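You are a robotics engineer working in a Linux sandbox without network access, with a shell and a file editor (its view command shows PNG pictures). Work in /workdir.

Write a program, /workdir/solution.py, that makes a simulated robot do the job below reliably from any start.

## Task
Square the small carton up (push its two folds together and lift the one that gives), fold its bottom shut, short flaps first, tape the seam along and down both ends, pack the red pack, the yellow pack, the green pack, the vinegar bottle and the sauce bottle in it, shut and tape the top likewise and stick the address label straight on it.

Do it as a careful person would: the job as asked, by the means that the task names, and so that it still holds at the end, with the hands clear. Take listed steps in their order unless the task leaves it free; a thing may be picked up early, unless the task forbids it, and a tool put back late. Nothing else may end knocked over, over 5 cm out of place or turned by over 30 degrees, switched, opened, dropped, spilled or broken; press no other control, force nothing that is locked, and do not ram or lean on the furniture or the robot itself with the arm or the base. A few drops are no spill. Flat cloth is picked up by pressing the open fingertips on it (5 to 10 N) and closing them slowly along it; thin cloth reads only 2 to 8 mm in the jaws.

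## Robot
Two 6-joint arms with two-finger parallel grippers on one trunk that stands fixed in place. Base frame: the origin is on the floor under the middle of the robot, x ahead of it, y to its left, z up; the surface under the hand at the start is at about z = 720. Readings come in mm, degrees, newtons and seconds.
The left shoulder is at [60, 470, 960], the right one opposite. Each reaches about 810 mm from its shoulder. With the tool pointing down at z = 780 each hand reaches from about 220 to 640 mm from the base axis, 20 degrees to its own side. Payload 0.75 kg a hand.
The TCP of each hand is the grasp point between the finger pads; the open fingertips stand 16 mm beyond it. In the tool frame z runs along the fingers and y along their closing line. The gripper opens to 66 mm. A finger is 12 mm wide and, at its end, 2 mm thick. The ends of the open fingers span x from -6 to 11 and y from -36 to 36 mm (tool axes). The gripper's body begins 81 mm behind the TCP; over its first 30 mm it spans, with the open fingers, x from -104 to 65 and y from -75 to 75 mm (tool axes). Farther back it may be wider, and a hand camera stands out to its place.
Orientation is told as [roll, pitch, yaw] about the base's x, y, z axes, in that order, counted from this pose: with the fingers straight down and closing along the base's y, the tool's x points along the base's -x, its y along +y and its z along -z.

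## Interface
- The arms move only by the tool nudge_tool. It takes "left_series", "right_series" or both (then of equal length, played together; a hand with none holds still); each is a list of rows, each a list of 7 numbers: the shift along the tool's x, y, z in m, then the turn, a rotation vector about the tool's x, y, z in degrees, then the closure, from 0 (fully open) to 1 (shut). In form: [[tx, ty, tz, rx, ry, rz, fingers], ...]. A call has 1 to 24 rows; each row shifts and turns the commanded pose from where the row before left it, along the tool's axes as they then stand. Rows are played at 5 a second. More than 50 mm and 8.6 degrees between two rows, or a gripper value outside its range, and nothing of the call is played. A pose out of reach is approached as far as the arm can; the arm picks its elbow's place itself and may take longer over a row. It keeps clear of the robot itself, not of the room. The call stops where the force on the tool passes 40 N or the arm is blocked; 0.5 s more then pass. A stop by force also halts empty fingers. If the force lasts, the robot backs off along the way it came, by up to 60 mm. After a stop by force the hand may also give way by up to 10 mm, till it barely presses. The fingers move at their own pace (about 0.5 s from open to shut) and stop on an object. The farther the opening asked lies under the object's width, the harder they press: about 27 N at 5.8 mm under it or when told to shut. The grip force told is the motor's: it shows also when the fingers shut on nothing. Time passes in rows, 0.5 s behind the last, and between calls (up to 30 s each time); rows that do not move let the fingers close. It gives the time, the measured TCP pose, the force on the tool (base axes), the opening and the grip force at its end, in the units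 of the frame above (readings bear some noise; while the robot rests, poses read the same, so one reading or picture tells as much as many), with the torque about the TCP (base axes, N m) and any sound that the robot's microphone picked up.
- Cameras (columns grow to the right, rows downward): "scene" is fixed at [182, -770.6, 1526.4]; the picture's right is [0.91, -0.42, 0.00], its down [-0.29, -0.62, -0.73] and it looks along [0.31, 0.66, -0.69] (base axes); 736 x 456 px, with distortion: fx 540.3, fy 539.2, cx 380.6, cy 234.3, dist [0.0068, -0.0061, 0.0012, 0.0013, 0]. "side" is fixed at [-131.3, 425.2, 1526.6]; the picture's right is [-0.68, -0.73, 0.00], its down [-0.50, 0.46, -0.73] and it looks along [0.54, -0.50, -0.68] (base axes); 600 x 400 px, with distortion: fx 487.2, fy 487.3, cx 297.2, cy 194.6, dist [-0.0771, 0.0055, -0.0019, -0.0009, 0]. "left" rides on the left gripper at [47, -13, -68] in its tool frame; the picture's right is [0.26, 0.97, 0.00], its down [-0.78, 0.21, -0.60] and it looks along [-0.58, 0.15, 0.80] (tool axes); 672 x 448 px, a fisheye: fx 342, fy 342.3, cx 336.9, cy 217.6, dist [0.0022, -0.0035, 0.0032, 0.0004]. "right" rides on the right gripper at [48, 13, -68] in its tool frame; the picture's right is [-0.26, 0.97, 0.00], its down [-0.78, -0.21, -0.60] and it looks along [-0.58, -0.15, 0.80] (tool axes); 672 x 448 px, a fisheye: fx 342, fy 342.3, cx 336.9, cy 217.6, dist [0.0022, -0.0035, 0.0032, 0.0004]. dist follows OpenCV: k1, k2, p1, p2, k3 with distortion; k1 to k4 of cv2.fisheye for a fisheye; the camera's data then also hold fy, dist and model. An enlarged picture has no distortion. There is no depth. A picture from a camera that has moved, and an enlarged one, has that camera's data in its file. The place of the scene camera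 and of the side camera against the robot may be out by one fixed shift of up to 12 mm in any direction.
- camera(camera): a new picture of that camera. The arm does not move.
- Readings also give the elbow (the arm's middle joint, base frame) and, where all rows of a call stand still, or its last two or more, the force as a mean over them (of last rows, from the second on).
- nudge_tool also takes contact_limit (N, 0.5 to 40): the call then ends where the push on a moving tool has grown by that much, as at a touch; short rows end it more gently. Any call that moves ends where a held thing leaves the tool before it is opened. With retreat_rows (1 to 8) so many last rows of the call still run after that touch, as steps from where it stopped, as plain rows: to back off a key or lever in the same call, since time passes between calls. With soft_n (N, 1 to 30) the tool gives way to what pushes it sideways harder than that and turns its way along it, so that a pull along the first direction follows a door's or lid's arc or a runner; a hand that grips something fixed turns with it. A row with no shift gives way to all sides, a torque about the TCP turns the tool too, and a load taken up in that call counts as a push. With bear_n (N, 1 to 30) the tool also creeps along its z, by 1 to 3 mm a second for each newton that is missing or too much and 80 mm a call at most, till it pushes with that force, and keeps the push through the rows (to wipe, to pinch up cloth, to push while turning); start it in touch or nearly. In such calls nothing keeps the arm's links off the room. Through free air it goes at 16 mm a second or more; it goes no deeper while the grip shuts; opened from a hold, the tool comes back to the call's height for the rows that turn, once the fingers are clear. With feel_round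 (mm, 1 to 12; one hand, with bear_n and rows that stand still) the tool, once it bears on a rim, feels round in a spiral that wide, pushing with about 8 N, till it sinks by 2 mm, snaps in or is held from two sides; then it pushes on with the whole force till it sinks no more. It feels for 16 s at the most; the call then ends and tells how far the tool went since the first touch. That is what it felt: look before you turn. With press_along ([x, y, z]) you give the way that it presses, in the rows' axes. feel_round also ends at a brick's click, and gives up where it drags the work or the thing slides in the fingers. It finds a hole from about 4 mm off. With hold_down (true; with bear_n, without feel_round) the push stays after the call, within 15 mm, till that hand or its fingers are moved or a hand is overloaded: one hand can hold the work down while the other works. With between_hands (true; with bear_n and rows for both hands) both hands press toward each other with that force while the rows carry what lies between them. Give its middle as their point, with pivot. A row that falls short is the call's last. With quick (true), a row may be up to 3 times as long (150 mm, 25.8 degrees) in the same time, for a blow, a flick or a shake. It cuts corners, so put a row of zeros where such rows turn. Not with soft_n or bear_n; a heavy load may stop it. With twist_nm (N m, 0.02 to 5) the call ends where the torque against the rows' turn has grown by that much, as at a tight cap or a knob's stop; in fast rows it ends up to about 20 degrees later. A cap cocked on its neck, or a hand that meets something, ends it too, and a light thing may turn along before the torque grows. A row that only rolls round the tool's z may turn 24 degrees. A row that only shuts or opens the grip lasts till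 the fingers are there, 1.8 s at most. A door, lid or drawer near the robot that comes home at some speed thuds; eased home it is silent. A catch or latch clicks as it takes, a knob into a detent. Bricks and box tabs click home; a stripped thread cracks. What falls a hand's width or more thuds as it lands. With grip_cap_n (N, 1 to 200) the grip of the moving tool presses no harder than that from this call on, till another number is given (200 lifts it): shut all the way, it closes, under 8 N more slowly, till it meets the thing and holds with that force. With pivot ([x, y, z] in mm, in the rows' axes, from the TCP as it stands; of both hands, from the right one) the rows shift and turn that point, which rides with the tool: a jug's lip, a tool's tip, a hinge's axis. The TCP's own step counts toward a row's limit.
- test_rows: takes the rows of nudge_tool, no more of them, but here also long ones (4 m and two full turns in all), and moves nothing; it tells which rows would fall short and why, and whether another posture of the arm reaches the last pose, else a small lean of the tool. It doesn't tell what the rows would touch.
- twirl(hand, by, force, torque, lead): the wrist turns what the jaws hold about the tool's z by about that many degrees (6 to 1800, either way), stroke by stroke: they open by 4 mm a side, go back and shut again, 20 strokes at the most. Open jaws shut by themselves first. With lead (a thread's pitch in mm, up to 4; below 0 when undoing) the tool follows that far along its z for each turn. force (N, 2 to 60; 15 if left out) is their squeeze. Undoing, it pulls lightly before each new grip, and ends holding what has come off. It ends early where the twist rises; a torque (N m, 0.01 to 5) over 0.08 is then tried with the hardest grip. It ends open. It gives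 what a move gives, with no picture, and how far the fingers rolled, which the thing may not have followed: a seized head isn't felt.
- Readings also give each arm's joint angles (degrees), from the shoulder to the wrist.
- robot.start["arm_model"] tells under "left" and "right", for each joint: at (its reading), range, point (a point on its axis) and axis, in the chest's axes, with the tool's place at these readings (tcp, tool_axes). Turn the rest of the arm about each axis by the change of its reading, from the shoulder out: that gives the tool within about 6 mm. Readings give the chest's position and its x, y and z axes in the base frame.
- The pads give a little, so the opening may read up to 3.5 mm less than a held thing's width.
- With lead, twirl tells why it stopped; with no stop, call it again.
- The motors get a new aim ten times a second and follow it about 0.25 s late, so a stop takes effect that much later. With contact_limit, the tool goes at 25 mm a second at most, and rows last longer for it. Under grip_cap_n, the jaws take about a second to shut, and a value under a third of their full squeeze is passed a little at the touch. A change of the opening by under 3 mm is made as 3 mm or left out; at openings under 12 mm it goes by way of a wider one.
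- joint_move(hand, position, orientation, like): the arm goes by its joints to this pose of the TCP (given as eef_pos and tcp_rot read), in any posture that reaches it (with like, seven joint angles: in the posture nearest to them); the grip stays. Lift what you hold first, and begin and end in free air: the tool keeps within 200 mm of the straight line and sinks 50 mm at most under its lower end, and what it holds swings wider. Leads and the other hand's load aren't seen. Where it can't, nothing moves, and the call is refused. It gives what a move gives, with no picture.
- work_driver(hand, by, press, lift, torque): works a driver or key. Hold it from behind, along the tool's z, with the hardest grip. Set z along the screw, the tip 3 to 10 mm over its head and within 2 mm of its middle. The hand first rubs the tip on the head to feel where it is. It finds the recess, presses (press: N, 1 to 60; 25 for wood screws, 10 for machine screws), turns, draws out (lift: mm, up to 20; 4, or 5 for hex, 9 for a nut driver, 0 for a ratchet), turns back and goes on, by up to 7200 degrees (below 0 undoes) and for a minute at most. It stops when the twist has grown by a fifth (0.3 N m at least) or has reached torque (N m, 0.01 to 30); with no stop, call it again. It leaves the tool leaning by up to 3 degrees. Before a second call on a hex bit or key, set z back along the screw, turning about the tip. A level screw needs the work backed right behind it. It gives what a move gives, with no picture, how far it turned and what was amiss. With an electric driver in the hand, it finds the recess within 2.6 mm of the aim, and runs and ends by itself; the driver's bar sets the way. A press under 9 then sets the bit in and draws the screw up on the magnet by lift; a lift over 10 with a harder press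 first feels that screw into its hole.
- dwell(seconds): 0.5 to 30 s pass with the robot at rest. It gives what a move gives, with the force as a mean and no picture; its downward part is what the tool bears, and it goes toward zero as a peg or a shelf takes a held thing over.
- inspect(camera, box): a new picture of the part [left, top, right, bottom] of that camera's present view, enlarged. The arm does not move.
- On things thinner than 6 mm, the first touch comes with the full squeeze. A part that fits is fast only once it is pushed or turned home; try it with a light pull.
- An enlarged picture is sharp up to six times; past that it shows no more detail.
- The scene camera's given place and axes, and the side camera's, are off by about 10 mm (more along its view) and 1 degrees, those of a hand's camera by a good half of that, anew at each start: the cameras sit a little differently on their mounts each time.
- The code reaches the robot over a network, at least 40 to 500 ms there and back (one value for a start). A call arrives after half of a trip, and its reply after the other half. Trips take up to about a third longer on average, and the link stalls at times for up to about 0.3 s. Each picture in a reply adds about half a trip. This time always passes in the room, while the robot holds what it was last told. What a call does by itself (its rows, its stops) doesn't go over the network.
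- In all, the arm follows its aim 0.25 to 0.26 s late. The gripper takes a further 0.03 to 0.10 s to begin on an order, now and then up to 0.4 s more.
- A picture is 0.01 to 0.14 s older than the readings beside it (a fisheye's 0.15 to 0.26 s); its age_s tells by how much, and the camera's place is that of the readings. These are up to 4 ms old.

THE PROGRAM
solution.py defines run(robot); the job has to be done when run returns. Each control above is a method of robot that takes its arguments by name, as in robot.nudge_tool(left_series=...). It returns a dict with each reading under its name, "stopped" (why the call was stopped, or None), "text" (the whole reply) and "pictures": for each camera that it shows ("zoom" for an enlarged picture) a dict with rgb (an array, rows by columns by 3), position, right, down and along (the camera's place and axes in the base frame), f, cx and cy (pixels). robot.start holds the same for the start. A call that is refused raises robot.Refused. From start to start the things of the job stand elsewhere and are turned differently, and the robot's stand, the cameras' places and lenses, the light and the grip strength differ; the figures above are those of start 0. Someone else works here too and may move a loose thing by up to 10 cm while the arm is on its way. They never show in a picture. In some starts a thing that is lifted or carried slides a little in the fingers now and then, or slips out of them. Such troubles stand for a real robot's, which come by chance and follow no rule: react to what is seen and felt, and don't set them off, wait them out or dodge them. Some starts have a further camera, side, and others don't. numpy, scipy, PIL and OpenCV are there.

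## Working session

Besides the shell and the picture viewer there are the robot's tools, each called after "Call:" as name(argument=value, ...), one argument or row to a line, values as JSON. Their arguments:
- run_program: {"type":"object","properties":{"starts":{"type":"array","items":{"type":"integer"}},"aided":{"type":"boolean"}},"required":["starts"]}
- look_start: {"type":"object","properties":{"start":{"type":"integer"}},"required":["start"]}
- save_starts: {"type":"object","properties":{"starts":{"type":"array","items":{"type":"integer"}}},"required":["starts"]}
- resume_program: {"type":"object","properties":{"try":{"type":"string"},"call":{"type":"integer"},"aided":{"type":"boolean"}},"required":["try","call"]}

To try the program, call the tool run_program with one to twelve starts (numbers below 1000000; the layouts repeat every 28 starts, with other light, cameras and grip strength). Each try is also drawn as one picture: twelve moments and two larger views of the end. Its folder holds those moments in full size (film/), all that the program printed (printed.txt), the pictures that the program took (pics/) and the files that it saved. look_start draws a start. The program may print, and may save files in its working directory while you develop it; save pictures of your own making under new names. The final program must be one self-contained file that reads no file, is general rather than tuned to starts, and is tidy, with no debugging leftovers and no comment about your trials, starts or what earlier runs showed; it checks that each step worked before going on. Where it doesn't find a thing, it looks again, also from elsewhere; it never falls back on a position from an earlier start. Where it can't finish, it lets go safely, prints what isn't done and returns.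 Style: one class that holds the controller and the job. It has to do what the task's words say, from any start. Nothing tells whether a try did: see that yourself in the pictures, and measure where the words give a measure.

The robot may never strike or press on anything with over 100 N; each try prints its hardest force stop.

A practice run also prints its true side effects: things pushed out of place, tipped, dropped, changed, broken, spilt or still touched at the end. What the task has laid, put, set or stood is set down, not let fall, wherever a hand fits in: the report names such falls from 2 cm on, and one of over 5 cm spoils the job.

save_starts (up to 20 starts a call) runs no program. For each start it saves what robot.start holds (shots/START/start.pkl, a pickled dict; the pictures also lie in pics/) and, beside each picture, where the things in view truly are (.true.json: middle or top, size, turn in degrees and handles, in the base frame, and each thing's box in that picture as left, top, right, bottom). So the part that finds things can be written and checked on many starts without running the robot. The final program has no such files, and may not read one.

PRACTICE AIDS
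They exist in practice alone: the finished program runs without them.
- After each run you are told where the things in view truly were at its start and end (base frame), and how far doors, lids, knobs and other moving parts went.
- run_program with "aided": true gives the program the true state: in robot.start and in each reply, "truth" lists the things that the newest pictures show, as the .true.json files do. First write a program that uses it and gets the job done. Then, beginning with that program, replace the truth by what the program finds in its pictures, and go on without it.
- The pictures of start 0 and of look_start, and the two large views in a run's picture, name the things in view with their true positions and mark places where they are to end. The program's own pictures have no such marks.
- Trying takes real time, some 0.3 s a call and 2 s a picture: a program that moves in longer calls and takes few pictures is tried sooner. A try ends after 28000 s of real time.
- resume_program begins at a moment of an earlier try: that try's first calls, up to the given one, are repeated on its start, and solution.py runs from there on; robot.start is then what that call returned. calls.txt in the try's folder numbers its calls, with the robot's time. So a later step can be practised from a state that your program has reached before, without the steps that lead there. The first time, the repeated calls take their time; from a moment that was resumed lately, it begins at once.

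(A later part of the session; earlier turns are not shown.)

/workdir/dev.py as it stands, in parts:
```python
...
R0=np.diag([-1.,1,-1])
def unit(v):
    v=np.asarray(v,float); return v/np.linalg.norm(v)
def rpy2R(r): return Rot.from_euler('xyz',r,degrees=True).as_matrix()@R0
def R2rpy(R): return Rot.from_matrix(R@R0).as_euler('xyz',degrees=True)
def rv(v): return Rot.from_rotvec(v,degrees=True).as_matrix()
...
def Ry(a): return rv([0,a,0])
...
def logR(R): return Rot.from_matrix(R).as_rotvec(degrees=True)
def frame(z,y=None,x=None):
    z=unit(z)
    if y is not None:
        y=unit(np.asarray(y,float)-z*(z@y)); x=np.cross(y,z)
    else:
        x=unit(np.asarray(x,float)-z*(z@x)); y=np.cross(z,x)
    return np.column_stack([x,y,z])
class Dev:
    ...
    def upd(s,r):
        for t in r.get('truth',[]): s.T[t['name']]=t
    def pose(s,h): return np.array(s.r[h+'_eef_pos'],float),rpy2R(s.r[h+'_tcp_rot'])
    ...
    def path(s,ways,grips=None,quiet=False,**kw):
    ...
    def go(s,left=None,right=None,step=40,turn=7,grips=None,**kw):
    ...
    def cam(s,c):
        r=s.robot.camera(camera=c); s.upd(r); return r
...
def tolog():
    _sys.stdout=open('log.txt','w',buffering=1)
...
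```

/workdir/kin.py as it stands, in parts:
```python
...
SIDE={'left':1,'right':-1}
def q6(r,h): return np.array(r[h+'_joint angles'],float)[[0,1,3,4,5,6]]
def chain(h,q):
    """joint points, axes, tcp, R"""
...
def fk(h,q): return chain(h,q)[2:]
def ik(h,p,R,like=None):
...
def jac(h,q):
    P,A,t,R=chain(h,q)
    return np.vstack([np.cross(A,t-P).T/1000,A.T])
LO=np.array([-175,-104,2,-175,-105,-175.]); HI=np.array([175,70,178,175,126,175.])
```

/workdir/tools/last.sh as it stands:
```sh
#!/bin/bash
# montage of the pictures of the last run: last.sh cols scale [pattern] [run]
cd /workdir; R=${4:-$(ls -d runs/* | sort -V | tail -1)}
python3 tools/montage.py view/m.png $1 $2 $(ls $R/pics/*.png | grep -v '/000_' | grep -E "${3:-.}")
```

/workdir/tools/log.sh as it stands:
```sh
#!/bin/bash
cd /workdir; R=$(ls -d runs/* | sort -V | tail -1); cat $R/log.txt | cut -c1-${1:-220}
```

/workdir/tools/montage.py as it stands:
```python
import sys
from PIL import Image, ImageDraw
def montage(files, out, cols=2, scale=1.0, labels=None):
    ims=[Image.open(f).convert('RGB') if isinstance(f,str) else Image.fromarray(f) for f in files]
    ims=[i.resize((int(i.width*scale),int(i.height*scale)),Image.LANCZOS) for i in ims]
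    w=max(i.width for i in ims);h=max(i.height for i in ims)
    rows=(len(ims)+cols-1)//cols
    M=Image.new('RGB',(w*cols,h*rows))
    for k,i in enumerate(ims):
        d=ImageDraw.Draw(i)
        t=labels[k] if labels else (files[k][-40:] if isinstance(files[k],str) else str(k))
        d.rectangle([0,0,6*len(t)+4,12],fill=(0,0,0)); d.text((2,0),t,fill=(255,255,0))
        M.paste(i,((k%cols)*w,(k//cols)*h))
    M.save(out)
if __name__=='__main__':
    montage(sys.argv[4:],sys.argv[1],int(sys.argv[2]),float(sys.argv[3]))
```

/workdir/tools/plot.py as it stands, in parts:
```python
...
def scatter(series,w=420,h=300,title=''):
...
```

View /workdir/view/m.png

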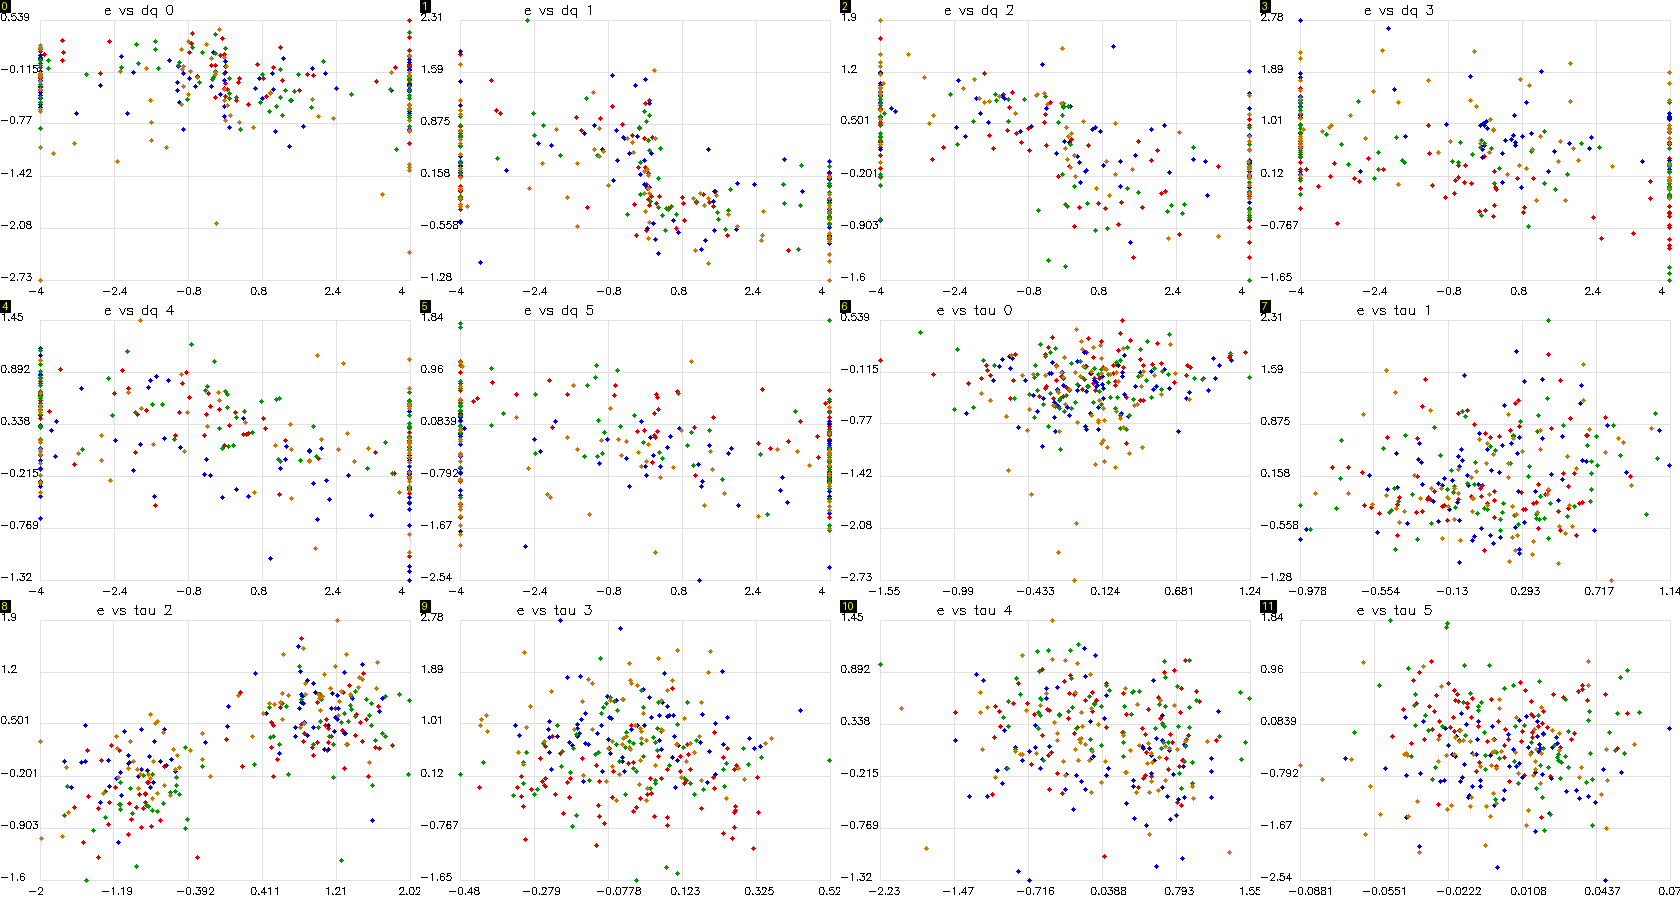

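```bash
cd /workdir; cat > /tmp/a.py <<'E'
import sys; sys.path.insert(0,'/workdir'); sys.path.insert(0,'/workdir/tools')
from kin import *; from plot import *; from montage import montage
from scipy.optimize import least_squares
np.set_printoptions(precision=3)
def grav(h,q):
    P,A,t,R=chain(h,q); g=np.array([0,0,-9.81]); tq=lambda pt,n:np.array([A[i]@np.cross((pt-P[i])/1000,g) if i<n else 0 for i in range(6)])
    return np.array([tq(P[2],2),tq(P[3],3),tq(P[3]+R[:,2]*100,6),tq(P[3]-R[:,0]*30,6)])
ims=[];ALL=[]
for run in ('010_start13','010_start2'):
  data=pickle.load(open(f'/workdir/runs/{run}/data.pkl','rb'))
  for h in SIDE:
    Q=np.array([ik(h,np.array(r[h+'_eef_pos']),rpy2R(r[h+'_tcp_rot']),q6(r,h))/2+q6(r,h)/2 for _,_,r in data]); G=np.array([grav(h,q) for q in Q])
    p0,Ra=data[0][0][h]
    dq=np.diff(Q,axis=0,prepend=Q[:1]); small=np.array([i%3>0 for i in range(len(Q))])
    def E(x):
        dR=rv(x[3:6]); return np.array([q-ik(h,p0+x[:3]+dR@(new[h][0]-p0),dR@new[h][1],q) for q,(_,new,_) in zip(Q,data)])
    def res(x,show=False):
        e=E(x); out=[]
        for j in range(6):
            m=(abs(dq[:,j])>.4)&small
            X=np.column_stack([np.sign(dq[:,j])]+[G[:,k,j] for k in range(4) if abs(G[:,k,j]).max()>1e-6 and not(j==1 and k==3) and not (j==2 and k==3)])[m]
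            c=np.linalg.lstsq(X,e[m,j],rcond=None)[0]; rr=e[m,j]-X@c; out.append(rr)
            if show: print(j,c,'rms',rr.std().round(3))
        return np.concatenate(out)
    s=least_squares(res,np.zeros(6),loss='soft_l1',f_scale=.1); print(run,h,s.x,'cmd0',p0+s.x[:3],R2rpy(rv(s.x[3:])@Ra)); res(s.x,True)
    tau=np.array([jac(h,q).T@np.r_[r[h+'_force'],r[h+'_moment']] for q,(_,_,r) in zip(Q,data)])
    ALL.append((dq,E(s.x),tau))
for j in range(6): ims.append(scatter([(np.clip(a[0][:,j],-4,4),a[1][:,j]) for a in ALL],title=f'      e vs dq {j}'))
for j in range(6): ims.append(scatter([(a[2][:,j],a[1][:,j]) for a in ALL],title=f'     e vs tau {j}'))
montage(ims,'/workdir/view/m.png',4,1)
E
python3 /tmp/a.py
```

```text
010_start13 left [ 1.276 -0.06   4.761 -0.224 -0.859 -0.089] cmd0 [ 307.876  330.84  1029.761] [ 0.178 -0.259 -0.189]
0 [-0.141] rms 0.198
1 [-0.643  0.112  0.048  0.15 ] rms 0.257
2 [-0.516  0.063  0.104] rms 0.338
3 [-0.248  0.334  0.255] rms 0.212
4 [-0.307  0.436  0.433] rms 0.3
5 [-0.156  1.08 ] rms 0.307
010_start13 right [ 1.427  1.196  9.914  1.237 -0.533  0.03 ] cmd0 [289.427   7.196 998.614] [ 0.335 -0.038  0.235]
0 [-0.077] rms 0.182
1 [-0.657  0.236 -0.006  0.097] rms 0.193
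2 [-0.407 -0.01   0.19 ] rms 0.348
3 [-0.275  0.226  0.394] rms 0.233
4 [-0.32   0.006  0.767] rms 0.248
5 [-0.188  0.521] rms 0.333
010_start2 left [ 1.125  0.342  6.494 -0.724 -0.209  0.1  ] cmd0 [ 310.225  172.142 1103.594] [-0.024  0.391 -0.007]
0 [-0.168] rms 0.207
1 [-0.618  0.111  0.094  0.023] rms 0.269
2 [-0.579 -0.427  0.583] rms 0.285
3 [-0.271  0.556 -0.446] rms 0.414
4 [-0.249 -0.277  0.347] rms 0.293
5 [-0.255  0.231] rms 0.425
010_start2 right [-0.436 -0.124 10.544  1.204 -0.661 -0.202] cmd0 [ 345.664  -66.224 1046.544] [ 0.5   -0.067  0.204]
0 [-0.203] rms 0.285
1 [-0.59   0.129 -0.039  0.294] rms 0.329
2 [-0.546 -0.282  0.308] rms 0.361
3 [-0.218  0.746 -1.083] rms 0.383
4 [-0.299  0.043  0.418] rms 0.285
5 [-0.114  1.357] rms 0.536
```

View /workdir/view/m.png

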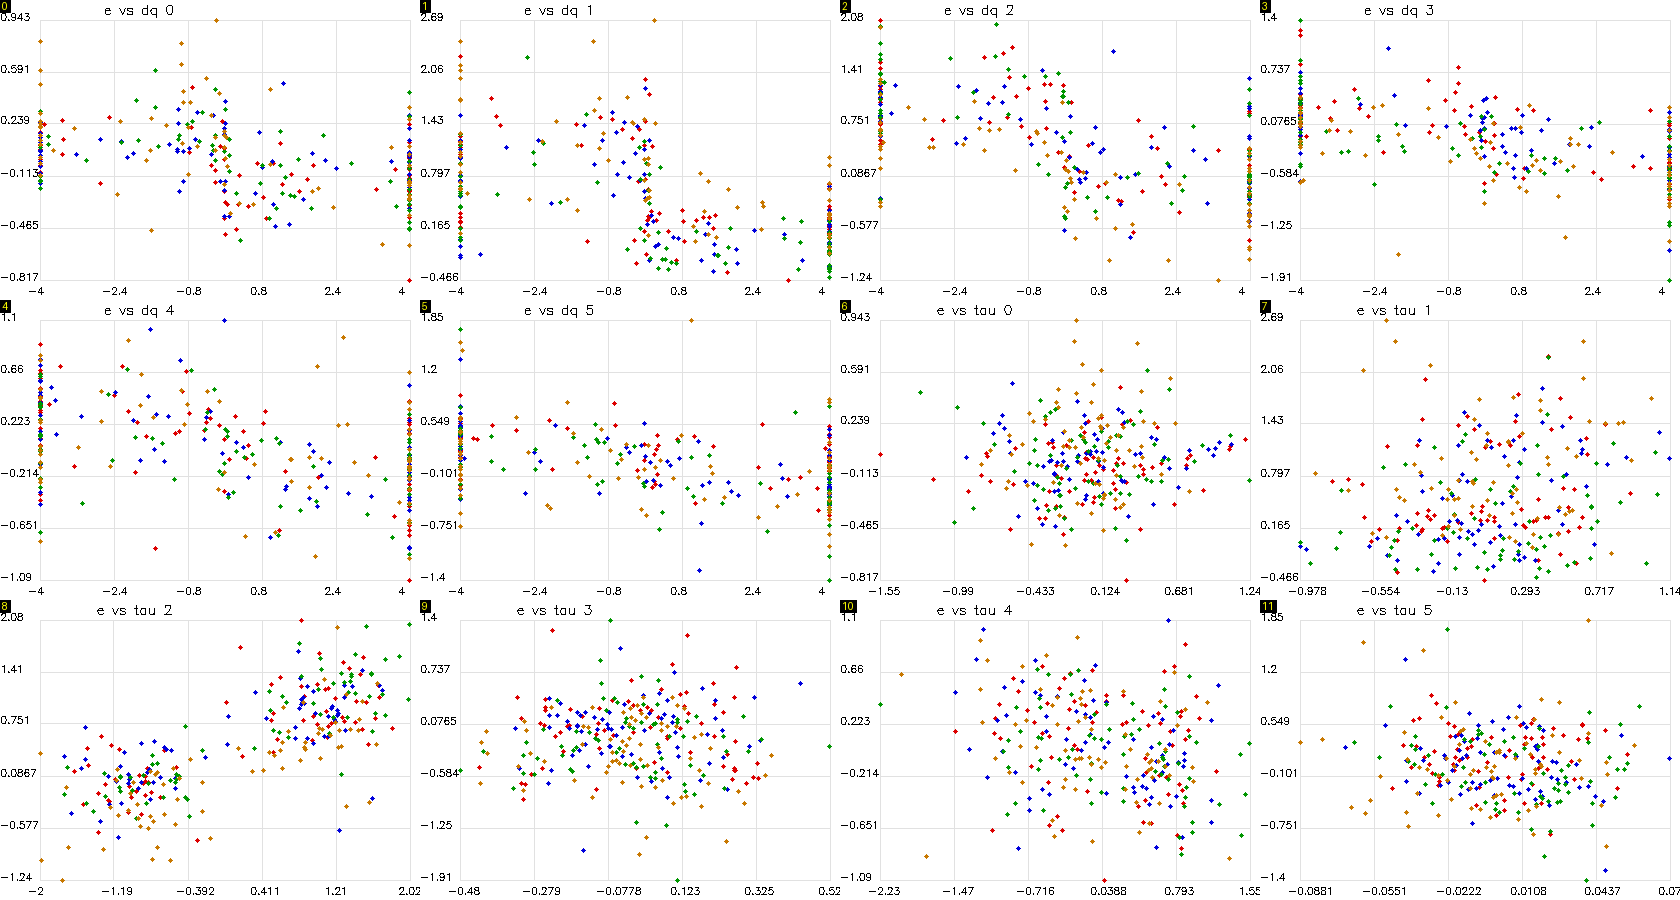

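```bash
cd /workdir; cat >> /tmp/a.py <<'E'
ims=[]
F=[.15,.63,.52,.25,.3,.18]
for k in (0,3):
  a=ALL[k]
  for j in range(6):
    m=abs(a[0][:,j])>.3; i=np.arange(len(m)); r=a[1][:,j]+F[j]*np.sign(a[0][:,j])
    ims.append(scatter([(i[m&(i%3==t)],r[m&(i%3==t)]) for t in range(3)],title=f'     res vs i {j}'))
montage(ims,'/workdir/view/m.png',4,1)
E
python3 /tmp/a.py >/dev/null; python3 - <<'E'
import pickle
d=pickle.load(open('/workdir/runs/010_start2/data.pkl','rb'))
for _,_,r in d:
    ks=[k for k in r if not k.startswith(('left_','right_','chest','left j','right j')) and k not in('t','text','stopped')]
    if ks or r['stopped']: print(r['t'],r['stopped'],[(k,r[k]) for k in ks])
print(d[5][2]['text'])
E
```

```text
t: 9.4
left_eef_pos: [544.4, 322.4, 1097.8]
left_tcp_rot: [-24.6, -32.5, 28.5]
left_force: [-4.1, 2.4, -2.6]
left_moment: [-0.09, -0.1, -0.02]
left_width: 65.9
left_gripper_force: 0.1
left_joint angles: [18.6, 3.7, 0.0, 87.2, -5.6, 49.5, 41.9]
left_elbow: [135.1, 444.9, 1255.8]
right_eef_pos: [473.7, -344.4, 1010.2]
right_tcp_rot: [47.4, -20.3, 38.5]
right_force: [-4.2, -0.1, -0.4]
right_moment: [-0.09, -0.04, -0.05]
right_width: 65.9
right_gripper_force: 0.1
right_joint angles: [-2.3, 24.3, 0.0, 79.5, 45.8, 98.2, -52.3]
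right_elbow: [237.9, -477.1, 1209.0]
left joints allow a turn about the tool's z of: [210.0, -130.0]
right joints allow a turn about the tool's z of: [220.0, -120.0]
chest position: [0.0, -0.1, 960.2]
chest axes: [[1.0, 0.0, 0.0], [0.0, 1.0, 0.0], [0.0, 0.0, 1.0]]
```

View /workdir/view/m.png

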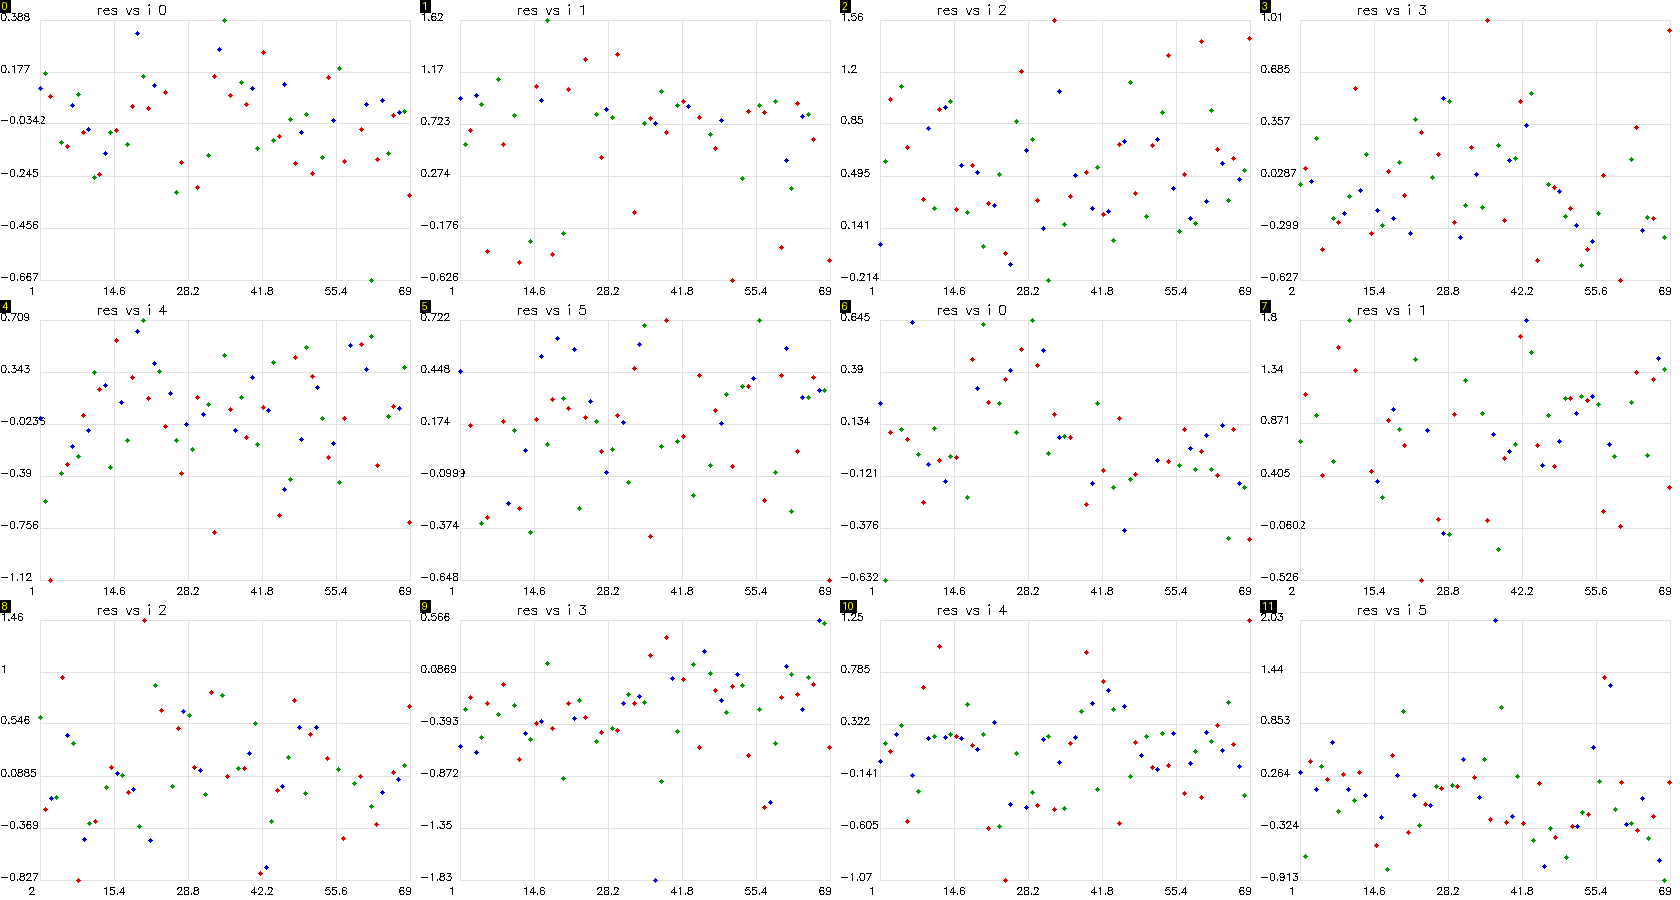

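```bash
cd /workdir; cat > solution.py <<'E'
import sys,os; sys.path.insert(0,'/workdir')
from kin import *
def run(robot):
    tolog(); d=Dev(robot); rng=np.random.default_rng(1); h='right'
    A=(np.array([420,-250,950.]),rpy2R([20,-10,0])); B=(A[0]+[-20,-30,-30],A[1])
    def rep(tag):
        q=q6(d.r,h); qc=ik(h,*d.cmd[h],q); p,R=d.pose(h); tau=jac(h,q).T@np.r_[d.r[h+'_force'],d.r[h+'_moment']]
        print(tag,p-d.cmd[h][0],np.round(ik(h,p,R,q)-qc,2).tolist(),np.round(tau,1))
    for i in range(5):
        d.go(right=B,quiet=True); d.go(right=A,quiet=True,step=15); rep('at')
        d.r=robot.dwell(seconds=1); rep('  dw')
        for k in range(2): d.go(right=(A[0]+rng.normal(size=3)*[50,50,20]+[0,0,50],rv(rng.normal(size=3)*20)@A[1]),quiet=True)
    d.go(right=B,quiet=True); d.go(right=A,quiet=True)
    for s in [1]*8+[-1]*12:
        d.go(right=(d.cmd[h][0]+Z*2.5*s,None),quiet=True); rep(f'z{s}')
    for s in [1]*8+[-1]*8:
        d.go(right=(d.cmd[h][0]+np.array([0,10*s,0]),None),quiet=True); rep(f'y{s}')
E
```

```text
(no output)
```

Call:
run_program(
  starts=[11],
)

```text
start 11: the program ran to its end; ended at 72 s after 63 calls; force stops 0; side effects: none; picture: runs/011_start11/film.png
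truly, at the start (base frame, mm): small carton middle [480.0, -29.0, 722.0], turned -87.0 degrees; red pack middle [507.0, 184.0, 782.0], turned -17.0 degrees; small carton inside top [418.0, -32.0, 798.0], turned -87.0 degrees; yellow pack middle [525.0, 257.0, 782.0], turned -14.0 degrees; green pack middle [544.0, 330.0, 782.0], turned -11.0 degrees; vinegar bottle middle [606.0, 190.0, 772.0], turned -14.0 degrees; sauce bottle middle [628.0, 277.0, 772.0], turned -14.0 degrees; address label middle [454.0, -372.0, 795.0], turned -85.0 degrees; small carton left bottom flap middle [376.0, 2.0, 728.0], turned to 0.0 degrees (shut 90.0, open 0.0); small carton front bottom flap middle [374.0, -34.0, 722.0], turned to 0.0 degrees (shut 90.0, open 0.0); small carton back bottom flap middle [380.0, -183.0, 731.0], turned to 0.0 degrees (shut 90.0, open 0.0); small carton left wall middle [478.0, 6.0, 728.0], turned to 2.0 degrees (shut 90.0, open 0.0); small carton back wall middle [487.0, -179.0, 731.0], turned to 178.0 degrees (shut 90.0, open 0.0); small carton left top flap middle [581.0, 11.0, 728.0], turned to 0.0 degrees (shut 90.0, open 0.0); small carton front top flap middle [586.0, -24.0, 722.0], turned to 0.0 degrees (shut 90.0, open 0.0); stiff open pouch middle [575.0, 760.0, 815.0], turned -95.0 degrees
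truly, at the end (base frame, mm): small carton middle [480.0, -29.0, 722.0], turned -87.0 degrees; red pack middle [507.0, 184.0, 782.0], turned -17.0 degrees; small carton inside top [418.0, -32.0, 798.0], turned -87.0 degrees; yellow pack middle [525.0, 257.0, 782.0], turned -14.0 degrees; green pack middle [544.0, 330.0, 782.0], turned -11.0 degrees; vinegar bottle middle [606.0, 190.0, 772.0], turned -14.0 degrees; sauce bottle middle [628.0, 277.0, 772.0], turned -14.0 degrees; address label middle [454.0, -372.0, 795.0], turned -85.0 degrees; small carton back bottom flap middle [380.0, -183.0, 731.0], turned to 0.0 degrees (shut 90.0, open 0.0); label feeder middle [480.0, -369.0, 757.0], turned -85.0 degrees; small carton back wall middle [487.0, -179.0, 731.0], turned to 178.0 degrees (shut 90.0, open 0.0); small carton back top flap middle [593.0, -174.0, 731.0], turned to 0.0 degrees (shut 90.0, open 0.0); small carton front bottom flap middle [374.0, -34.0, 722.0], turned to 0.0 degrees (shut 90.0, open 0.0); small carton left bottom flap middle [376.0, 2.0, 728.0], turned to 0.0 degrees (shut 90.0, open 0.0); small carton left wall middle [478.0, 6.0, 728.0], turned to 2.0 degrees (shut 90.0, open 0.0); small carton front top flap middle [586.0, -24.0, 722.0], turned to 0.0 degrees (shut 90.0, open 0.0)
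truly, parts that move: small carton left bottom flap turns from 90 (shut) to 0 (open) degrees: 0 at the start, 0 to 0 on the way, 0 at the end; small carton front bottom flap turns from 90 (shut) to 0 (open) degrees: 0 at the start, 0 to 0 on the way, 0 at the end; small carton back bottom flap turns from 90 (shut) to 0 (open) degrees: 0 at the start, 0 to 0 on the way, 0 at the end; small carton left wall turns from 90 (shut) to 0 (open) degrees: 2 at the start, 2 to 2 on the way, 2 at the end; small carton back wall turns from 90 (shut) to 0 (open) degrees: 178 at the start, 178 to 178 on the way, 178 at the end; small carton left top flap turns from 90 (shut) to 0 (open) degrees: 0 at the start, 0 to 0 on the way, 0 at the end; small carton front top flap turns from 90 (shut) to 0 (open) degrees: 0 at the start, 0 to 0 on the way, 0 at the end; small carton back top flap turns from 90 (shut) to 0 (open) degrees: 0 at the start, 0 to 0 on the way, 0 at the end
```

```bash
cd /workdir; tools/log.sh
```

```text
at [-2.6 -3.2  0.6] [-0.56, -0.86, 1.18, 1.03, -0.47, -1.01] [-0.1  0.4  1.5 -0.2  0.7 -0. ]
  dw [-2.2 -3.   0.9] [-0.58, -0.79, 1.02, 1.04, -0.36, -1.11] [ 0.5  0.4  1.6 -0.   0.7 -0. ]
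at [-3.  -0.2  1.7] [-0.19, -0.71, 0.75, 1.01, -0.17, -0.52] [-0.1  0.   1.3 -0.2  0.7  0. ]
  dw [-2.6  0.   2. ] [-0.19, -0.65, 0.62, 0.99, -0.1, -0.48] [ 0.2  0.5  1.5 -0.1  0.6 -0. ]
at [-1.6 -1.2  1.1] [-0.33, -0.49, 0.55, 0.81, -0.09, -0.52] [ 0.5  0.1  1.6 -0.   0.9  0. ]
  dw [-1.2 -1.   1.5] [-0.31, -0.49, 0.47, 0.76, -0.12, -0.48] [ 0.   0.3  1.5 -0.1  0.7  0. ]
at [-3.1 -1.6  1.3] [-0.28, -0.89, 1.07, 0.87, -0.46, -0.52] [ 0.   0.5  1.8 -0.2  0.8 -0. ]
  dw [-2.6 -1.4  1.7] [-0.3, -0.81, 0.89, 0.88, -0.32, -0.61] [-0.2  0.4  1.6 -0.2  0.7  0. ]
at [-3.  -2.   2.4] [-0.36, -0.97, 0.95, 0.87, -0.21, -0.64] [0.4 0.3 1.2 0.  0.6 0. ]
  dw [-2.6 -1.9  2.7] [-0.37, -0.95, 0.88, 0.86, -0.22, -0.75] [ 0.1  0.5  1.5 -0.1  0.7 -0. ]
z1 [-2.9 -1.5 -0.1] [-0.26, -0.6, 0.91, 0.75, -0.3, -0.57] [ 0.1  0.2  1.6 -0.1  0.8  0. ]
z1 [-3.5 -1.4 -1.9] [-0.22, -0.41, 0.97, 0.76, -0.26, -0.49] [-0.   0.8  1.6 -0.2  0.6  0. ]
z1 [-3.1 -1.4 -2.3] [-0.2, -0.28, 0.85, 0.62, -0.19, -0.26] [-0.1  0.7  1.2 -0.1  0.4  0. ]
z1 [-3.6 -1.7 -4.3] [-0.23, -0.08, 0.95, 0.66, -0.17, -0.28] [ 0.3  1.2  1.5 -0.   0.4  0. ]
z1 [-4.1 -1.4 -6. ] [-0.18, 0.11, 1.0, 0.7, -0.15, -0.42] [ 0.4  1.1  1.1 -0.   0.2 -0. ]
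z1 [-3.2 -1.4 -6.2] [-0.19, 0.3, 0.76, 0.56, -0.01, -0.22] [-0.1  0.9  0.9 -0.2  0.1 -0. ]
z1 [-3.1 -1.3 -7.3] [-0.22, 0.46, 0.77, 0.66, -0.04, -0.4] [-0.1  1.2  0.9 -0.2  0.  -0. ]
z1 [-3.  -1.3 -8. ] [-0.23, 0.51, 0.84, 0.69, -0.16, -0.45] [ 0.1  1.5  1.1 -0.1  0.  -0. ]
z-1 [-2.9 -1.3 -5.2] [-0.24, 0.35, 0.49, 0.58, 0.34, -0.26] [-0.1  0.5 -0.2  0.  -0.2  0. ]
z-1 [-1.4 -0.8 -2.1] [-0.19, 0.15, 0.18, 0.4, 0.29, -0.07] [-0.1 -0.1 -0.9  0.1 -0.5 -0. ]
z-1 [-0.2 -0.3  0.6] [-0.19, -0.04, -0.04, 0.4, 0.24, -0.02] [-0.2 -0.4 -1.5  0.  -0.7 -0. ]
z-1 [-0.2 -0.2  1.8] [-0.18, -0.22, -0.0, 0.43, 0.17, -0.06] [-0.2 -0.3 -1.1  0.1 -0.5  0. ]
z-1 [0.2 0.1 3.7] [-0.18, -0.34, -0.2, 0.41, 0.33, 0.08] [-0.2 -0.3 -1.   0.  -0.4 -0. ]
z-1 [0.4 0.5 5.4] [-0.13, -0.54, -0.23, 0.41, 0.27, -0.02] [-0.1 -0.5 -0.7 -0.  -0.2  0. ]
z-1 [-0.5  0.2  6. ] [-0.11, -0.79, -0.02, 0.4, 0.24, -0.11] [-0.3 -0.6 -0.9 -0.  -0.3 -0. ]
z-1 [-0.6  0.2  6.5] [-0.15, -0.86, -0.01, 0.53, 0.28, -0.22] [ 0.1 -0.9 -1.   0.1 -0.1 -0. ]
z-1 [-0.5  0.1  6.3] [-0.13, -0.8, -0.09, 0.39, 0.38, 0.02] [-0.1 -1.2 -1.4  0.2 -0.3  0. ]
z-1 [0.1 0.5 6.5] [-0.14, -0.75, -0.15, 0.49, 0.28, -0.08] [-0.1 -1.1 -1.2  0.1 -0.2 -0. ]
z-1 [-0.4  0.1  6. ] [-0.11, -0.82, 0.02, 0.38, 0.21, -0.02] [ 0.  -0.9 -0.9  0.1 -0.1 -0. ]
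z-1 [-0.3  0.3  6.9] [-0.09, -0.86, -0.11, 0.32, 0.36, 0.08] [ 0.3 -0.7 -0.9  0.1 -0.2 -0.1]
y1 [-4.6 -1.3  2. ] [-0.13, -0.85, 0.76, 0.62, 0.35, -0.28] [-0.5  0.2  1.1 -0.3  0.6  0. ]
y1 [-4.1 -1.6  1.7] [-0.19, -0.77, 0.74, 0.67, 0.31, -0.38] [-0.1  0.3  1.3 -0.1  0.8  0. ]
y1 [-3.7 -0.9  1. ] [-0.08, -0.58, 0.6, 0.57, 0.26, -0.32] [-0.2  0.3  1.4 -0.2  0.8  0. ]
y1 [-4.  -1.3  0.3] [-0.08, -0.62, 0.81, 0.59, 0.06, -0.28] [ 0.1 -0.2  1.3 -0.1  1.   0. ]
y1 [-1.9 -2.   1.2] [-0.28, -0.5, 0.48, 0.53, 0.19, -0.32] [-0.  -0.   1.  -0.1  0.6  0. ]
y1 [-3.  -1.5  0.9] [-0.13, -0.58, 0.67, 0.55, 0.07, -0.31] [ 0.1  0.3  1.3 -0.   0.8  0. ]
y1 [-2.6 -1.4  2.2] [-0.13, -0.72, 0.65, 0.54, -0.01, -0.34] [ 0.1  0.7  1.8 -0.1  0.9  0. ]
y1 [-2.5 -1.4  2. ] [-0.09, -0.67, 0.61, 0.4, 0.01, -0.2] [ 0.6  0.5  2.   0.   1.1 -0. ]
y-1 [1.  2.5 0.8] [0.14, 0.31, -0.57, 0.1, 0.17, 0.34] [-0.4 -0.3 -1.2 -0.  -0.8 -0. ]
y-1 [-0.6  2.  -3.9] [0.18, 0.67, -0.23, 0.2, 0.09, 0.15] [-0.1  0.  -1.6  0.1 -1.  -0. ]
y-1 [ 0.1  2.9 -2.8] [0.29, 0.71, -0.49, 0.01, 0.17, 0.48] [-0.4 -0.1 -1.7  0.  -1.  -0. ]
y-1 [-0.7  2.7 -4. ] [0.27, 0.76, -0.33, 0.18, 0.17, 0.28] [-0.3  0.1 -1.4 -0.  -0.9 -0. ]
y-1 [-1.2  2.7 -3.3] [0.28, 0.61, -0.23, 0.27, 0.19, 0.24] [-0.1  0.3 -1.3  0.  -0.9 -0. ]
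y-1 [-1.   2.5 -3.6] [0.27, 0.6, -0.13, 0.24, 0.02, 0.19] [-0.1 -0.1 -1.5  0.1 -0.9 -0. ]
y-1 [-0.3  2.9 -2.8] [0.28, 0.6, -0.25, 0.26, -0.01, 0.28] [ 0.   0.1 -1.4  0.2 -1.   0. ]
y-1 [ 0.4  3.3 -3.1] [0.28, 0.7, -0.27, 0.37, -0.19, 0.14] [-0.1  0.4 -1.   0.1 -0.9  0. ]
```

```bash
cd /workdir; cat > arm.py <<'E'
from kin import *
FR=np.array([.2,.68,.5,.25,.22,.18])
def grav(h,q):
    P,A,t,R=chain(h,q); g=np.array([0,0,-9.81]); tq=lambda pt,n:np.array([A[i]@np.cross((pt-P[i])/1000,g) if i<n else 0 for i in range(6)])
    return np.array([tq(P[2],2),tq(P[3],3),tq(P[3]+R[:,2]*100,6),tq(P[3]-R[:,0]*30,6)])
SAG=np.zeros((4,6))
def sag(h,q): return (grav(h,q)*SAG).sum(0)
class Bot(Dev):
    def __init__(s,robot,state=None):
        Dev.__init__(s,robot)
        s.des={h:s.pose(h) for h in SIDE}; s.sgn={h:np.zeros(6) for h in SIDE}; s.bias={h:np.zeros(6) for h in SIDE}; s.log=[]
        s.qd={h:s.q(h) for h in SIDE}; s.calls=0
        if state: s.__dict__.update(state)
    def state(s): return {k:__import__('copy').deepcopy(getattr(s,k)) for k in('cmd','des','sgn','bias','qd','grip','T')}
    def q(s,h): return ik(h,*s.pose(h),q6(s.r,h))
    def jmove(s,h,p,R,like=None):
        q=ik(h,p,R,like); pc,Rc=fk(h,q-sag(h,q)-s.bias[h])
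        s.r=s.robot.joint_move(hand=h,position=[float(x) for x in pc],orientation=[float(x) for x in R2rpy(Rc)],like=[float(x) for x in np.insert(q,2,0)])
        s.cmd[h]=(pc,Rc); s.des[h]=(np.array(p,float),R); s.qd[h]=s.q(h); s.sgn[h]=np.zeros(6); s.upd(s.r)
    def follow(s,ways,grips=None,free=True,say=False,**kw):
        cw={}
        for h,w in ways.items():
            qp=s.q(h) if free else s.qd[h]; sg=s.sgn[h]; out=[]
            for p,R in w:
                q=ik(h,p,R,qp)
                assert q is not None,('unreachable',h,p)
                if (q<LO).any() or (q>HI).any(): print('LIMIT',h,q)
                sg=np.clip(sg+(q-qp)/.15,-1,1); qp=q
                out.append(fk(h,q+FR*sg-sag(h,q)-s.bias[h]))
            cw[h]=out; s.sgn[h]=sg; s.qd[h]=qp; s.des[h]=w[-1]
        r=s.path(cw,grips,quiet=True,**kw)
        for h in ways:
            e=s.q(h)-s.qd[h]; s.log.append((h,s.qd[h],s.sgn[h],e+s.bias[h]))
            if r['stopped']: s.des[h]=s.pose(h); s.qd[h]=s.q(h); s.sgn[h]=np.zeros(6)
            elif free: s.bias[h]=s.bias[h]+s.gain*e
        if say or r['stopped']: s.say(ways)
        return r
    gain=.4
    def say(s,hands):
        r=s.r
        for h in hands:
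            p,R=s.pose(h)
            print(f"t{r['t']:.0f} {h[0]} p{p} e{p-s.des[h][0]} er{logR(R@s.des[h][1].T)} F{np.array(r[h+'_force'])} w{r[h+'_width']} g{r[h+'_gripper_force']:.0f} q{s.q(h).round().astype(int)}")
        if r['stopped']: print('   STOP',r['stopped'][:150])
        for k,v in r.items():
            if not k.startswith(('left_','right_','chest','left j','right j','stop')) and k not in('t','text','truth','pictures'): print('   ',k,v)
    def line(s,h,p,R,n):
        p0,Ra=s.des[h]; w=logR(Ra.T@R)
        return [(p0+(p-p0)*k/n,Ra@rv(w*k/n)) for k in range(1,n+1)]
    def to(s,left=None,right=None,step=32,turn=5.5,grips=None,**kw):
        tg={h:v for h,v in(('left',left),('right',right)) if v is not None}; n=1
        for h,(p,R) in list(tg.items()):
            p0,Ra=s.des[h]; p=p0 if p is None else np.array(p,float); R=Ra if R is None else R; tg[h]=(p,R)
            n=max(n,int(np.ceil(np.linalg.norm(p-p0)/step)),int(np.ceil(np.linalg.norm(logR(Ra.T@R))/turn)))
        return s.follow({h:s.line(h,p,R,n) for h,(p,R) in tg.items()},grips,**kw)
    def by(s,left=None,right=None,**kw):
        return s.to(**{h:(s.des[h][0]+v,None) for h,v in(('left',left),('right',right)) if v is not None},**kw)
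    def home(s):
        for h in SIDE: s.jmove(h,s.pose(h)[0]+Z*20,R0)
E
cat > solution.py <<'E'
import sys,os; sys.path.insert(0,'/workdir')
from arm import *
def run(robot):
    tolog(); d=Bot(robot); d.gain=0; rng=np.random.default_rng(int(robot.start['left_eef_pos'][0]*10)); d.home()
    c=d.T['small carton']; C=np.array(c['centre'],float); a=np.radians(c['yaw']); u=np.array([np.cos(a),np.sin(a),0]); C=C+75*u
    shots=[]
    for i in range(48):
        tg={}; h='left' if i<24 else 'right'; s=SIDE[h]
        if i%24==0: d.to(**{('right' if i<24 else 'left'):([300,-s*480,1080],R0)})
        while True:
            # camera looks at the carton from a random direction
            v=unit([rng.uniform(-.7,.5),s*rng.uniform(0,1.2),1]); cp=C+v*rng.uniform(300,420)
            ca=np.array([-.58,.15*s,.8]); Rt=frame(-v,x=rv(v*rng.uniform(-100,100))@[-1,0,0.]); 
            Rc=frame(ca,x=np.array([1.,0,0])); R=Rt@Rc.T@Ry(-rng.uniform(0,15)); p=cp-R@[47,-13*s,-68]
            q=ik(h,p,R)
            if q is not None and (q>LO+8).all() and (q<HI-8).all() and q[4]>20 and abs(q[3])<120 and abs(q[5])<150 and p[2]>900 and p[0]>250 and p[0]<580 and (p-R[:,2]*200)[2]>1000: break
        qa=d.q(h); n=int(np.ceil(np.abs(q-qa).max()/3)); 
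        try: d.jmove(h,p+rng.normal(size=3)*8,rv(rng.normal(size=3)*2)@R)
        except Exception as e: print(e); continue
        d.to(**{h:(p,R)},step=8)
        pic=d.cam(h)['pictures'][h]; shots.append((h,d.q(h),d.pose(h),d.sgn[h],pic))
    pickle.dump((d.log,shots,d.T),open('data.pkl','wb'))
E
```

```text
(no output)
```

Call:
run_program(
  starts=[13,2],
  aided=true,
)

```text
start 13: the program ran to its end; ended at 161 s after 148 calls; force stops 0; side effects: none; picture: runs/012_start13/film.png
truly, at the start (base frame, mm): small carton middle [396.0, 50.0, 722.0], turned -91.0 degrees; red pack middle [400.0, 326.0, 782.0], turned 91.0 degrees; small carton inside top [334.0, 52.0, 798.0], turned -91.0 degrees; yellow pack middle [325.0, 320.0, 782.0], turned 94.0 degrees; green pack middle [250.0, 314.0, 782.0], turned 97.0 degrees; vinegar bottle middle [363.0, 418.0, 772.0], turned 94.0 degrees; sauce bottle middle [273.0, 411.0, 772.0], turned 94.0 degrees; address label middle [442.0, -327.0, 795.0], turned -86.0 degrees; small carton front bottom flap middle [289.0, 53.0, 722.0], turned to 0.0 degrees (shut 90.0, open 0.0); small carton left bottom flap middle [294.0, 88.0, 728.0], turned to 0.0 degrees (shut 90.0, open 0.0); small carton back bottom flap middle [286.0, -97.0, 731.0], turned to 0.0 degrees (shut 90.0, open 0.0); small carton left wall middle [396.0, 85.0, 728.0], turned to 2.0 degrees (shut 90.0, open 0.0); small carton back wall middle [392.0, -100.0, 731.0], turned to 178.0 degrees (shut 90.0, open 0.0); small carton right bottom flap middle [289.0, -132.0, 724.0], turned to -0.0 degrees (shut 90.0, open 0.0); sampler tray middle [322.0, 360.0, 727.0], turned 94.0 degrees; small carton right wall middle [391.0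, -135.0, 724.0], turned to 2.0 degrees (shut 90.0, open 0.0)
truly, at the end (base frame, mm): small carton middle [396.0, 50.0, 722.0], turned -91.0 degrees; red pack middle [400.0, 326.0, 782.0], turned 91.0 degrees; small carton inside top [334.0, 52.0, 798.0], turned -91.0 degrees; yellow pack middle [325.0, 320.0, 782.0], turned 94.0 degrees; green pack middle [250.0, 314.0, 782.0], turned 97.0 degrees; vinegar bottle middle [363.0, 418.0, 772.0], turned 94.0 degrees; sauce bottle middle [273.0, 411.0, 772.0], turned 94.0 degrees; address label middle [442.0, -327.0, 795.0], turned -86.0 degrees; small carton right bottom flap middle [289.0, -132.0, 724.0], turned to -0.0 degrees (shut 90.0, open 0.0); small carton right wall middle [391.0, -135.0, 724.0], turned to 2.0 degrees (shut 90.0, open 0.0); small carton back bottom flap middle [286.0, -97.0, 731.0], turned to 0.0 degrees (shut 90.0, open 0.0); small carton back wall middle [392.0, -100.0, 731.0], turned to 178.0 degrees (shut 90.0, open 0.0); small carton back top flap middle [499.0, -102.0, 731.0], turned to 0.0 degrees (shut 90.0, open 0.0); label feeder middle [468.0, -325.0, 757.0], turned -86.0 degrees; small carton front bottom flap middle [289.0, 53.0, 722.0], turned to 0.0 degrees (shut 90.0, open 0.0); small carton left bottom flap middle [294.0, 88.0, 728.0], turned to 0.0 degrees (shut 90.0, open 0.0)
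truly, parts that move: small carton front bottom flap turns from 90 (shut) to 0 (open) degrees: 0 at the start, 0 to 0 on the way, 0 at the end; small carton left bottom flap turns from 90 (shut) to 0 (open) degrees: 0 at the start, 0 to 0 on the way, 0 at the end; small carton back bottom flap turns from 90 (shut) to 0 (open) degrees: 0 at the start, 0 to 0 on the way, 0 at the end; small carton left wall turns from 90 (shut) to 0 (open) degrees: 2 at the start, 2 to 2 on the way, 2 at the end; small carton back wall turns from 90 (shut) to 0 (open) degrees: 178 at the start, 178 to 178 on the way, 178 at the end; small carton right bottom flap turns from 90 (shut) to 0 (open) degrees: -0 at the start, -0 to -0 on the way, -0 at the end; small carton right wall turns from 90 (shut) to 0 (open) degrees: 2 at the start, 2 to 2 on the way, 2 at the end; bench scale tare button slides from 0 (shut) to 2 (open) mm: -0 at the start, -0 to -0 on the way, -0 at the end

start 2: the program ran to its end; ended at 163 s after 148 calls; force stops 0; side effects: none; picture: runs/012_start2/film.png
truly, at the start (base frame, mm): small carton middle [447.0, -24.0, 722.0], turned -80.0 degrees; red pack middle [625.0, 317.0, 782.0], turned 148.0 degrees; small carton inside top [386.0, -35.0, 798.0], turned -80.0 degrees; yellow pack middle [589.0, 252.0, 782.0], turned 151.0 degrees; green pack middle [553.0, 186.0, 782.0], turned 154.0 degrees; vinegar bottle middle [528.0, 337.0, 772.0], turned 151.0 degrees; sauce bottle middle [484.0, 258.0, 772.0], turned 151.0 degrees; address label middle [553.0, -359.0, 795.0], turned -77.0 degrees; small carton left bottom flap middle [340.0, -8.0, 728.0], turned to 0.0 degrees (shut 90.0, open 0.0); small carton front bottom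 flap middle [343.0, -43.0, 722.0], turned to 0.0 degrees (shut 90.0, open 0.0); small carton back bottom flap middle [369.0, -191.0, 731.0], turned to 0.0 degrees (shut 90.0, open 0.0); small carton left wall middle [441.0, 10.0, 728.0], turned to 2.0 degrees (shut 90.0, open 0.0); small carton back wall middle [473.0, -172.0, 731.0], turned to 178.0 degrees (shut 90.0, open 0.0); small carton right bottom flap middle [379.0, -224.0, 724.0], turned to -0.0 degrees (shut 90.0, open 0.0); small carton right wall middle [480.0, -207.0, 724.0], turned to 2.0 degrees (shut 90.0, open 0.0); small carton left top flap middle [542.0, 28.0, 728.0], turned to 0.0 degrees (shut 90.0, open 0.0)
truly, at the end (base frame, mm): small carton middle [447.0, -24.0, 722.0], turned -80.0 degrees; red pack middle [625.0, 317.0, 782.0], turned 148.0 degrees; small carton inside top [386.0, -35.0, 798.0], turned -80.0 degrees; yellow pack middle [589.0, 252.0, 782.0], turned 151.0 degrees; green pack middle [553.0, 186.0, 782.0], turned 154.0 degrees; vinegar bottle middle [528.0, 337.0, 772.0], turned 151.0 degrees; sauce bottle middle [484.0, 258.0, 772.0], turned 151.0 degrees; address label middle [553.0, -359.0, 795.0], turned -77.0 degrees; small carton back wall middle [473.0, -172.0, 731.0], turned to 178.0 degrees (shut 90.0, open 0.0); small carton back bottom flap middle [369.0, -191.0, 731.0], turned to 0.0 degrees (shut 90.0, open 0.0); small carton right wall middle [480.0, -207.0, 724.0], turned to 2.0 degrees (shut 90.0, open 0.0); small carton right bottom flap middle [379.0, -224.0, 724.0], turned to -0.0 degrees (shut 90.0, open 0.0); small carton front bottom flap middle [343.0, -43.0, 722.0], turned to 0.0 degrees (shut 90.0, open 0.0); small carton left wall middle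 [441.0, 10.0, 728.0], turned to 2.0 degrees (shut 90.0, open 0.0); small carton back top flap middle [578.0, -153.0, 731.0], turned to 0.0 degrees (shut 90.0, open 0.0); small carton left bottom flap middle [340.0, -8.0, 728.0], turned to 0.0 degrees (shut 90.0, open 0.0)
truly, parts that move: small carton left bottom flap turns from 90 (shut) to 0 (open) degrees: 0 at the start, 0 to 0 on the way, 0 at the end; small carton front bottom flap turns from 90 (shut) to 0 (open) degrees: 0 at the start, 0 to 0 on the way, 0 at the end; small carton back bottom flap turns from 90 (shut) to 0 (open) degrees: 0 at the start, 0 to 0 on the way, 0 at the end; small carton left wall turns from 90 (shut) to 0 (open) degrees: 2 at the start, 2 to 2 on the way, 2 at the end; small carton back wall turns from 90 (shut) to 0 (open) degrees: 178 at the start, 178 to 178 on the way, 178 at the end; small carton right bottom flap turns from 90 (shut) to 0 (open) degrees: -0 at the start, -0 to -0 on the way, -0 at the end; small carton right wall turns from 90 (shut) to 0 (open) degrees: 2 at the start, 2 to 2 on the way, 2 at the end; small carton left top flap turns from 90 (shut) to 0 (open) degrees: 0 at the start, 0 to 0 on the way, 0 at the end
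```

```bash
cd /workdir; tools/log.sh; cat > /tmp/a.py <<'E'
import sys; sys.path.insert(0,'/workdir'); sys.path.insert(0,'/workdir/tools')
from arm import *; import glob
np.set_printoptions(precision=3)
L=[]
for f in sorted(glob.glob('/workdir/runs/012*/data.pkl')):
    log,shots,T=pickle.load(open(f,'rb')); L+=log
G=np.array([grav(h,q) for h,q,s,e in L]); S=np.array([l[2] for l in L]); E=np.array([l[3] for l in L])
for j in range(6):
    ks=[[],[1,2],[1,2],[2,3],[2,3],[3]][j]
    X=np.column_stack([S[:,j],np.ones(len(S))]+[G[:,k,j] for k in ks]); c=np.linalg.lstsq(X,E[:,j],rcond=None)[0]
    print(j,c,E[:,j].mean().round(2),E[:,j].std().round(2),(E[:,j]-X@c).std().round(2),[ (E[:,j]-X@c)[i:i+24].mean().round(2) for i in range(0,96,25)])
E
python3 /tmp/a.py; tools/last.sh 8 0.35
```

```text
0 [0.055 0.022] 0.01 0.13 0.12 [np.float64(0.02), np.float64(-0.01), np.float64(-0.02), np.float64(0.02)]
1 [-0.045 -0.103  0.027  0.204] 0.91 0.36 0.31 [np.float64(0.02), np.float64(-0.02), np.float64(-0.05), np.float64(0.05)]
2 [ 0.006  0.102  0.25  -0.11 ] 0.47 0.32 0.32 [np.float64(-0.03), np.float64(0.03), np.float64(0.02), np.float64(-0.01)]
3 [ 0.01  -0.052  0.346  0.213] -0.18 0.2 0.17 [np.float64(-0.04), np.float64(0.04), np.float64(0.01), np.float64(-0.01)]
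4 [-0.024 -0.051  0.177  0.036] -0.07 0.21 0.21 [np.float64(-0.01), np.float64(0.0), np.float64(0.05), np.float64(-0.03)]
5 [-0.098  0.031 -0.126] 0.03 0.27 0.25 [np.float64(0.02), np.float64(-0.04), np.float64(-0.03), np.float64(0.02)]
```

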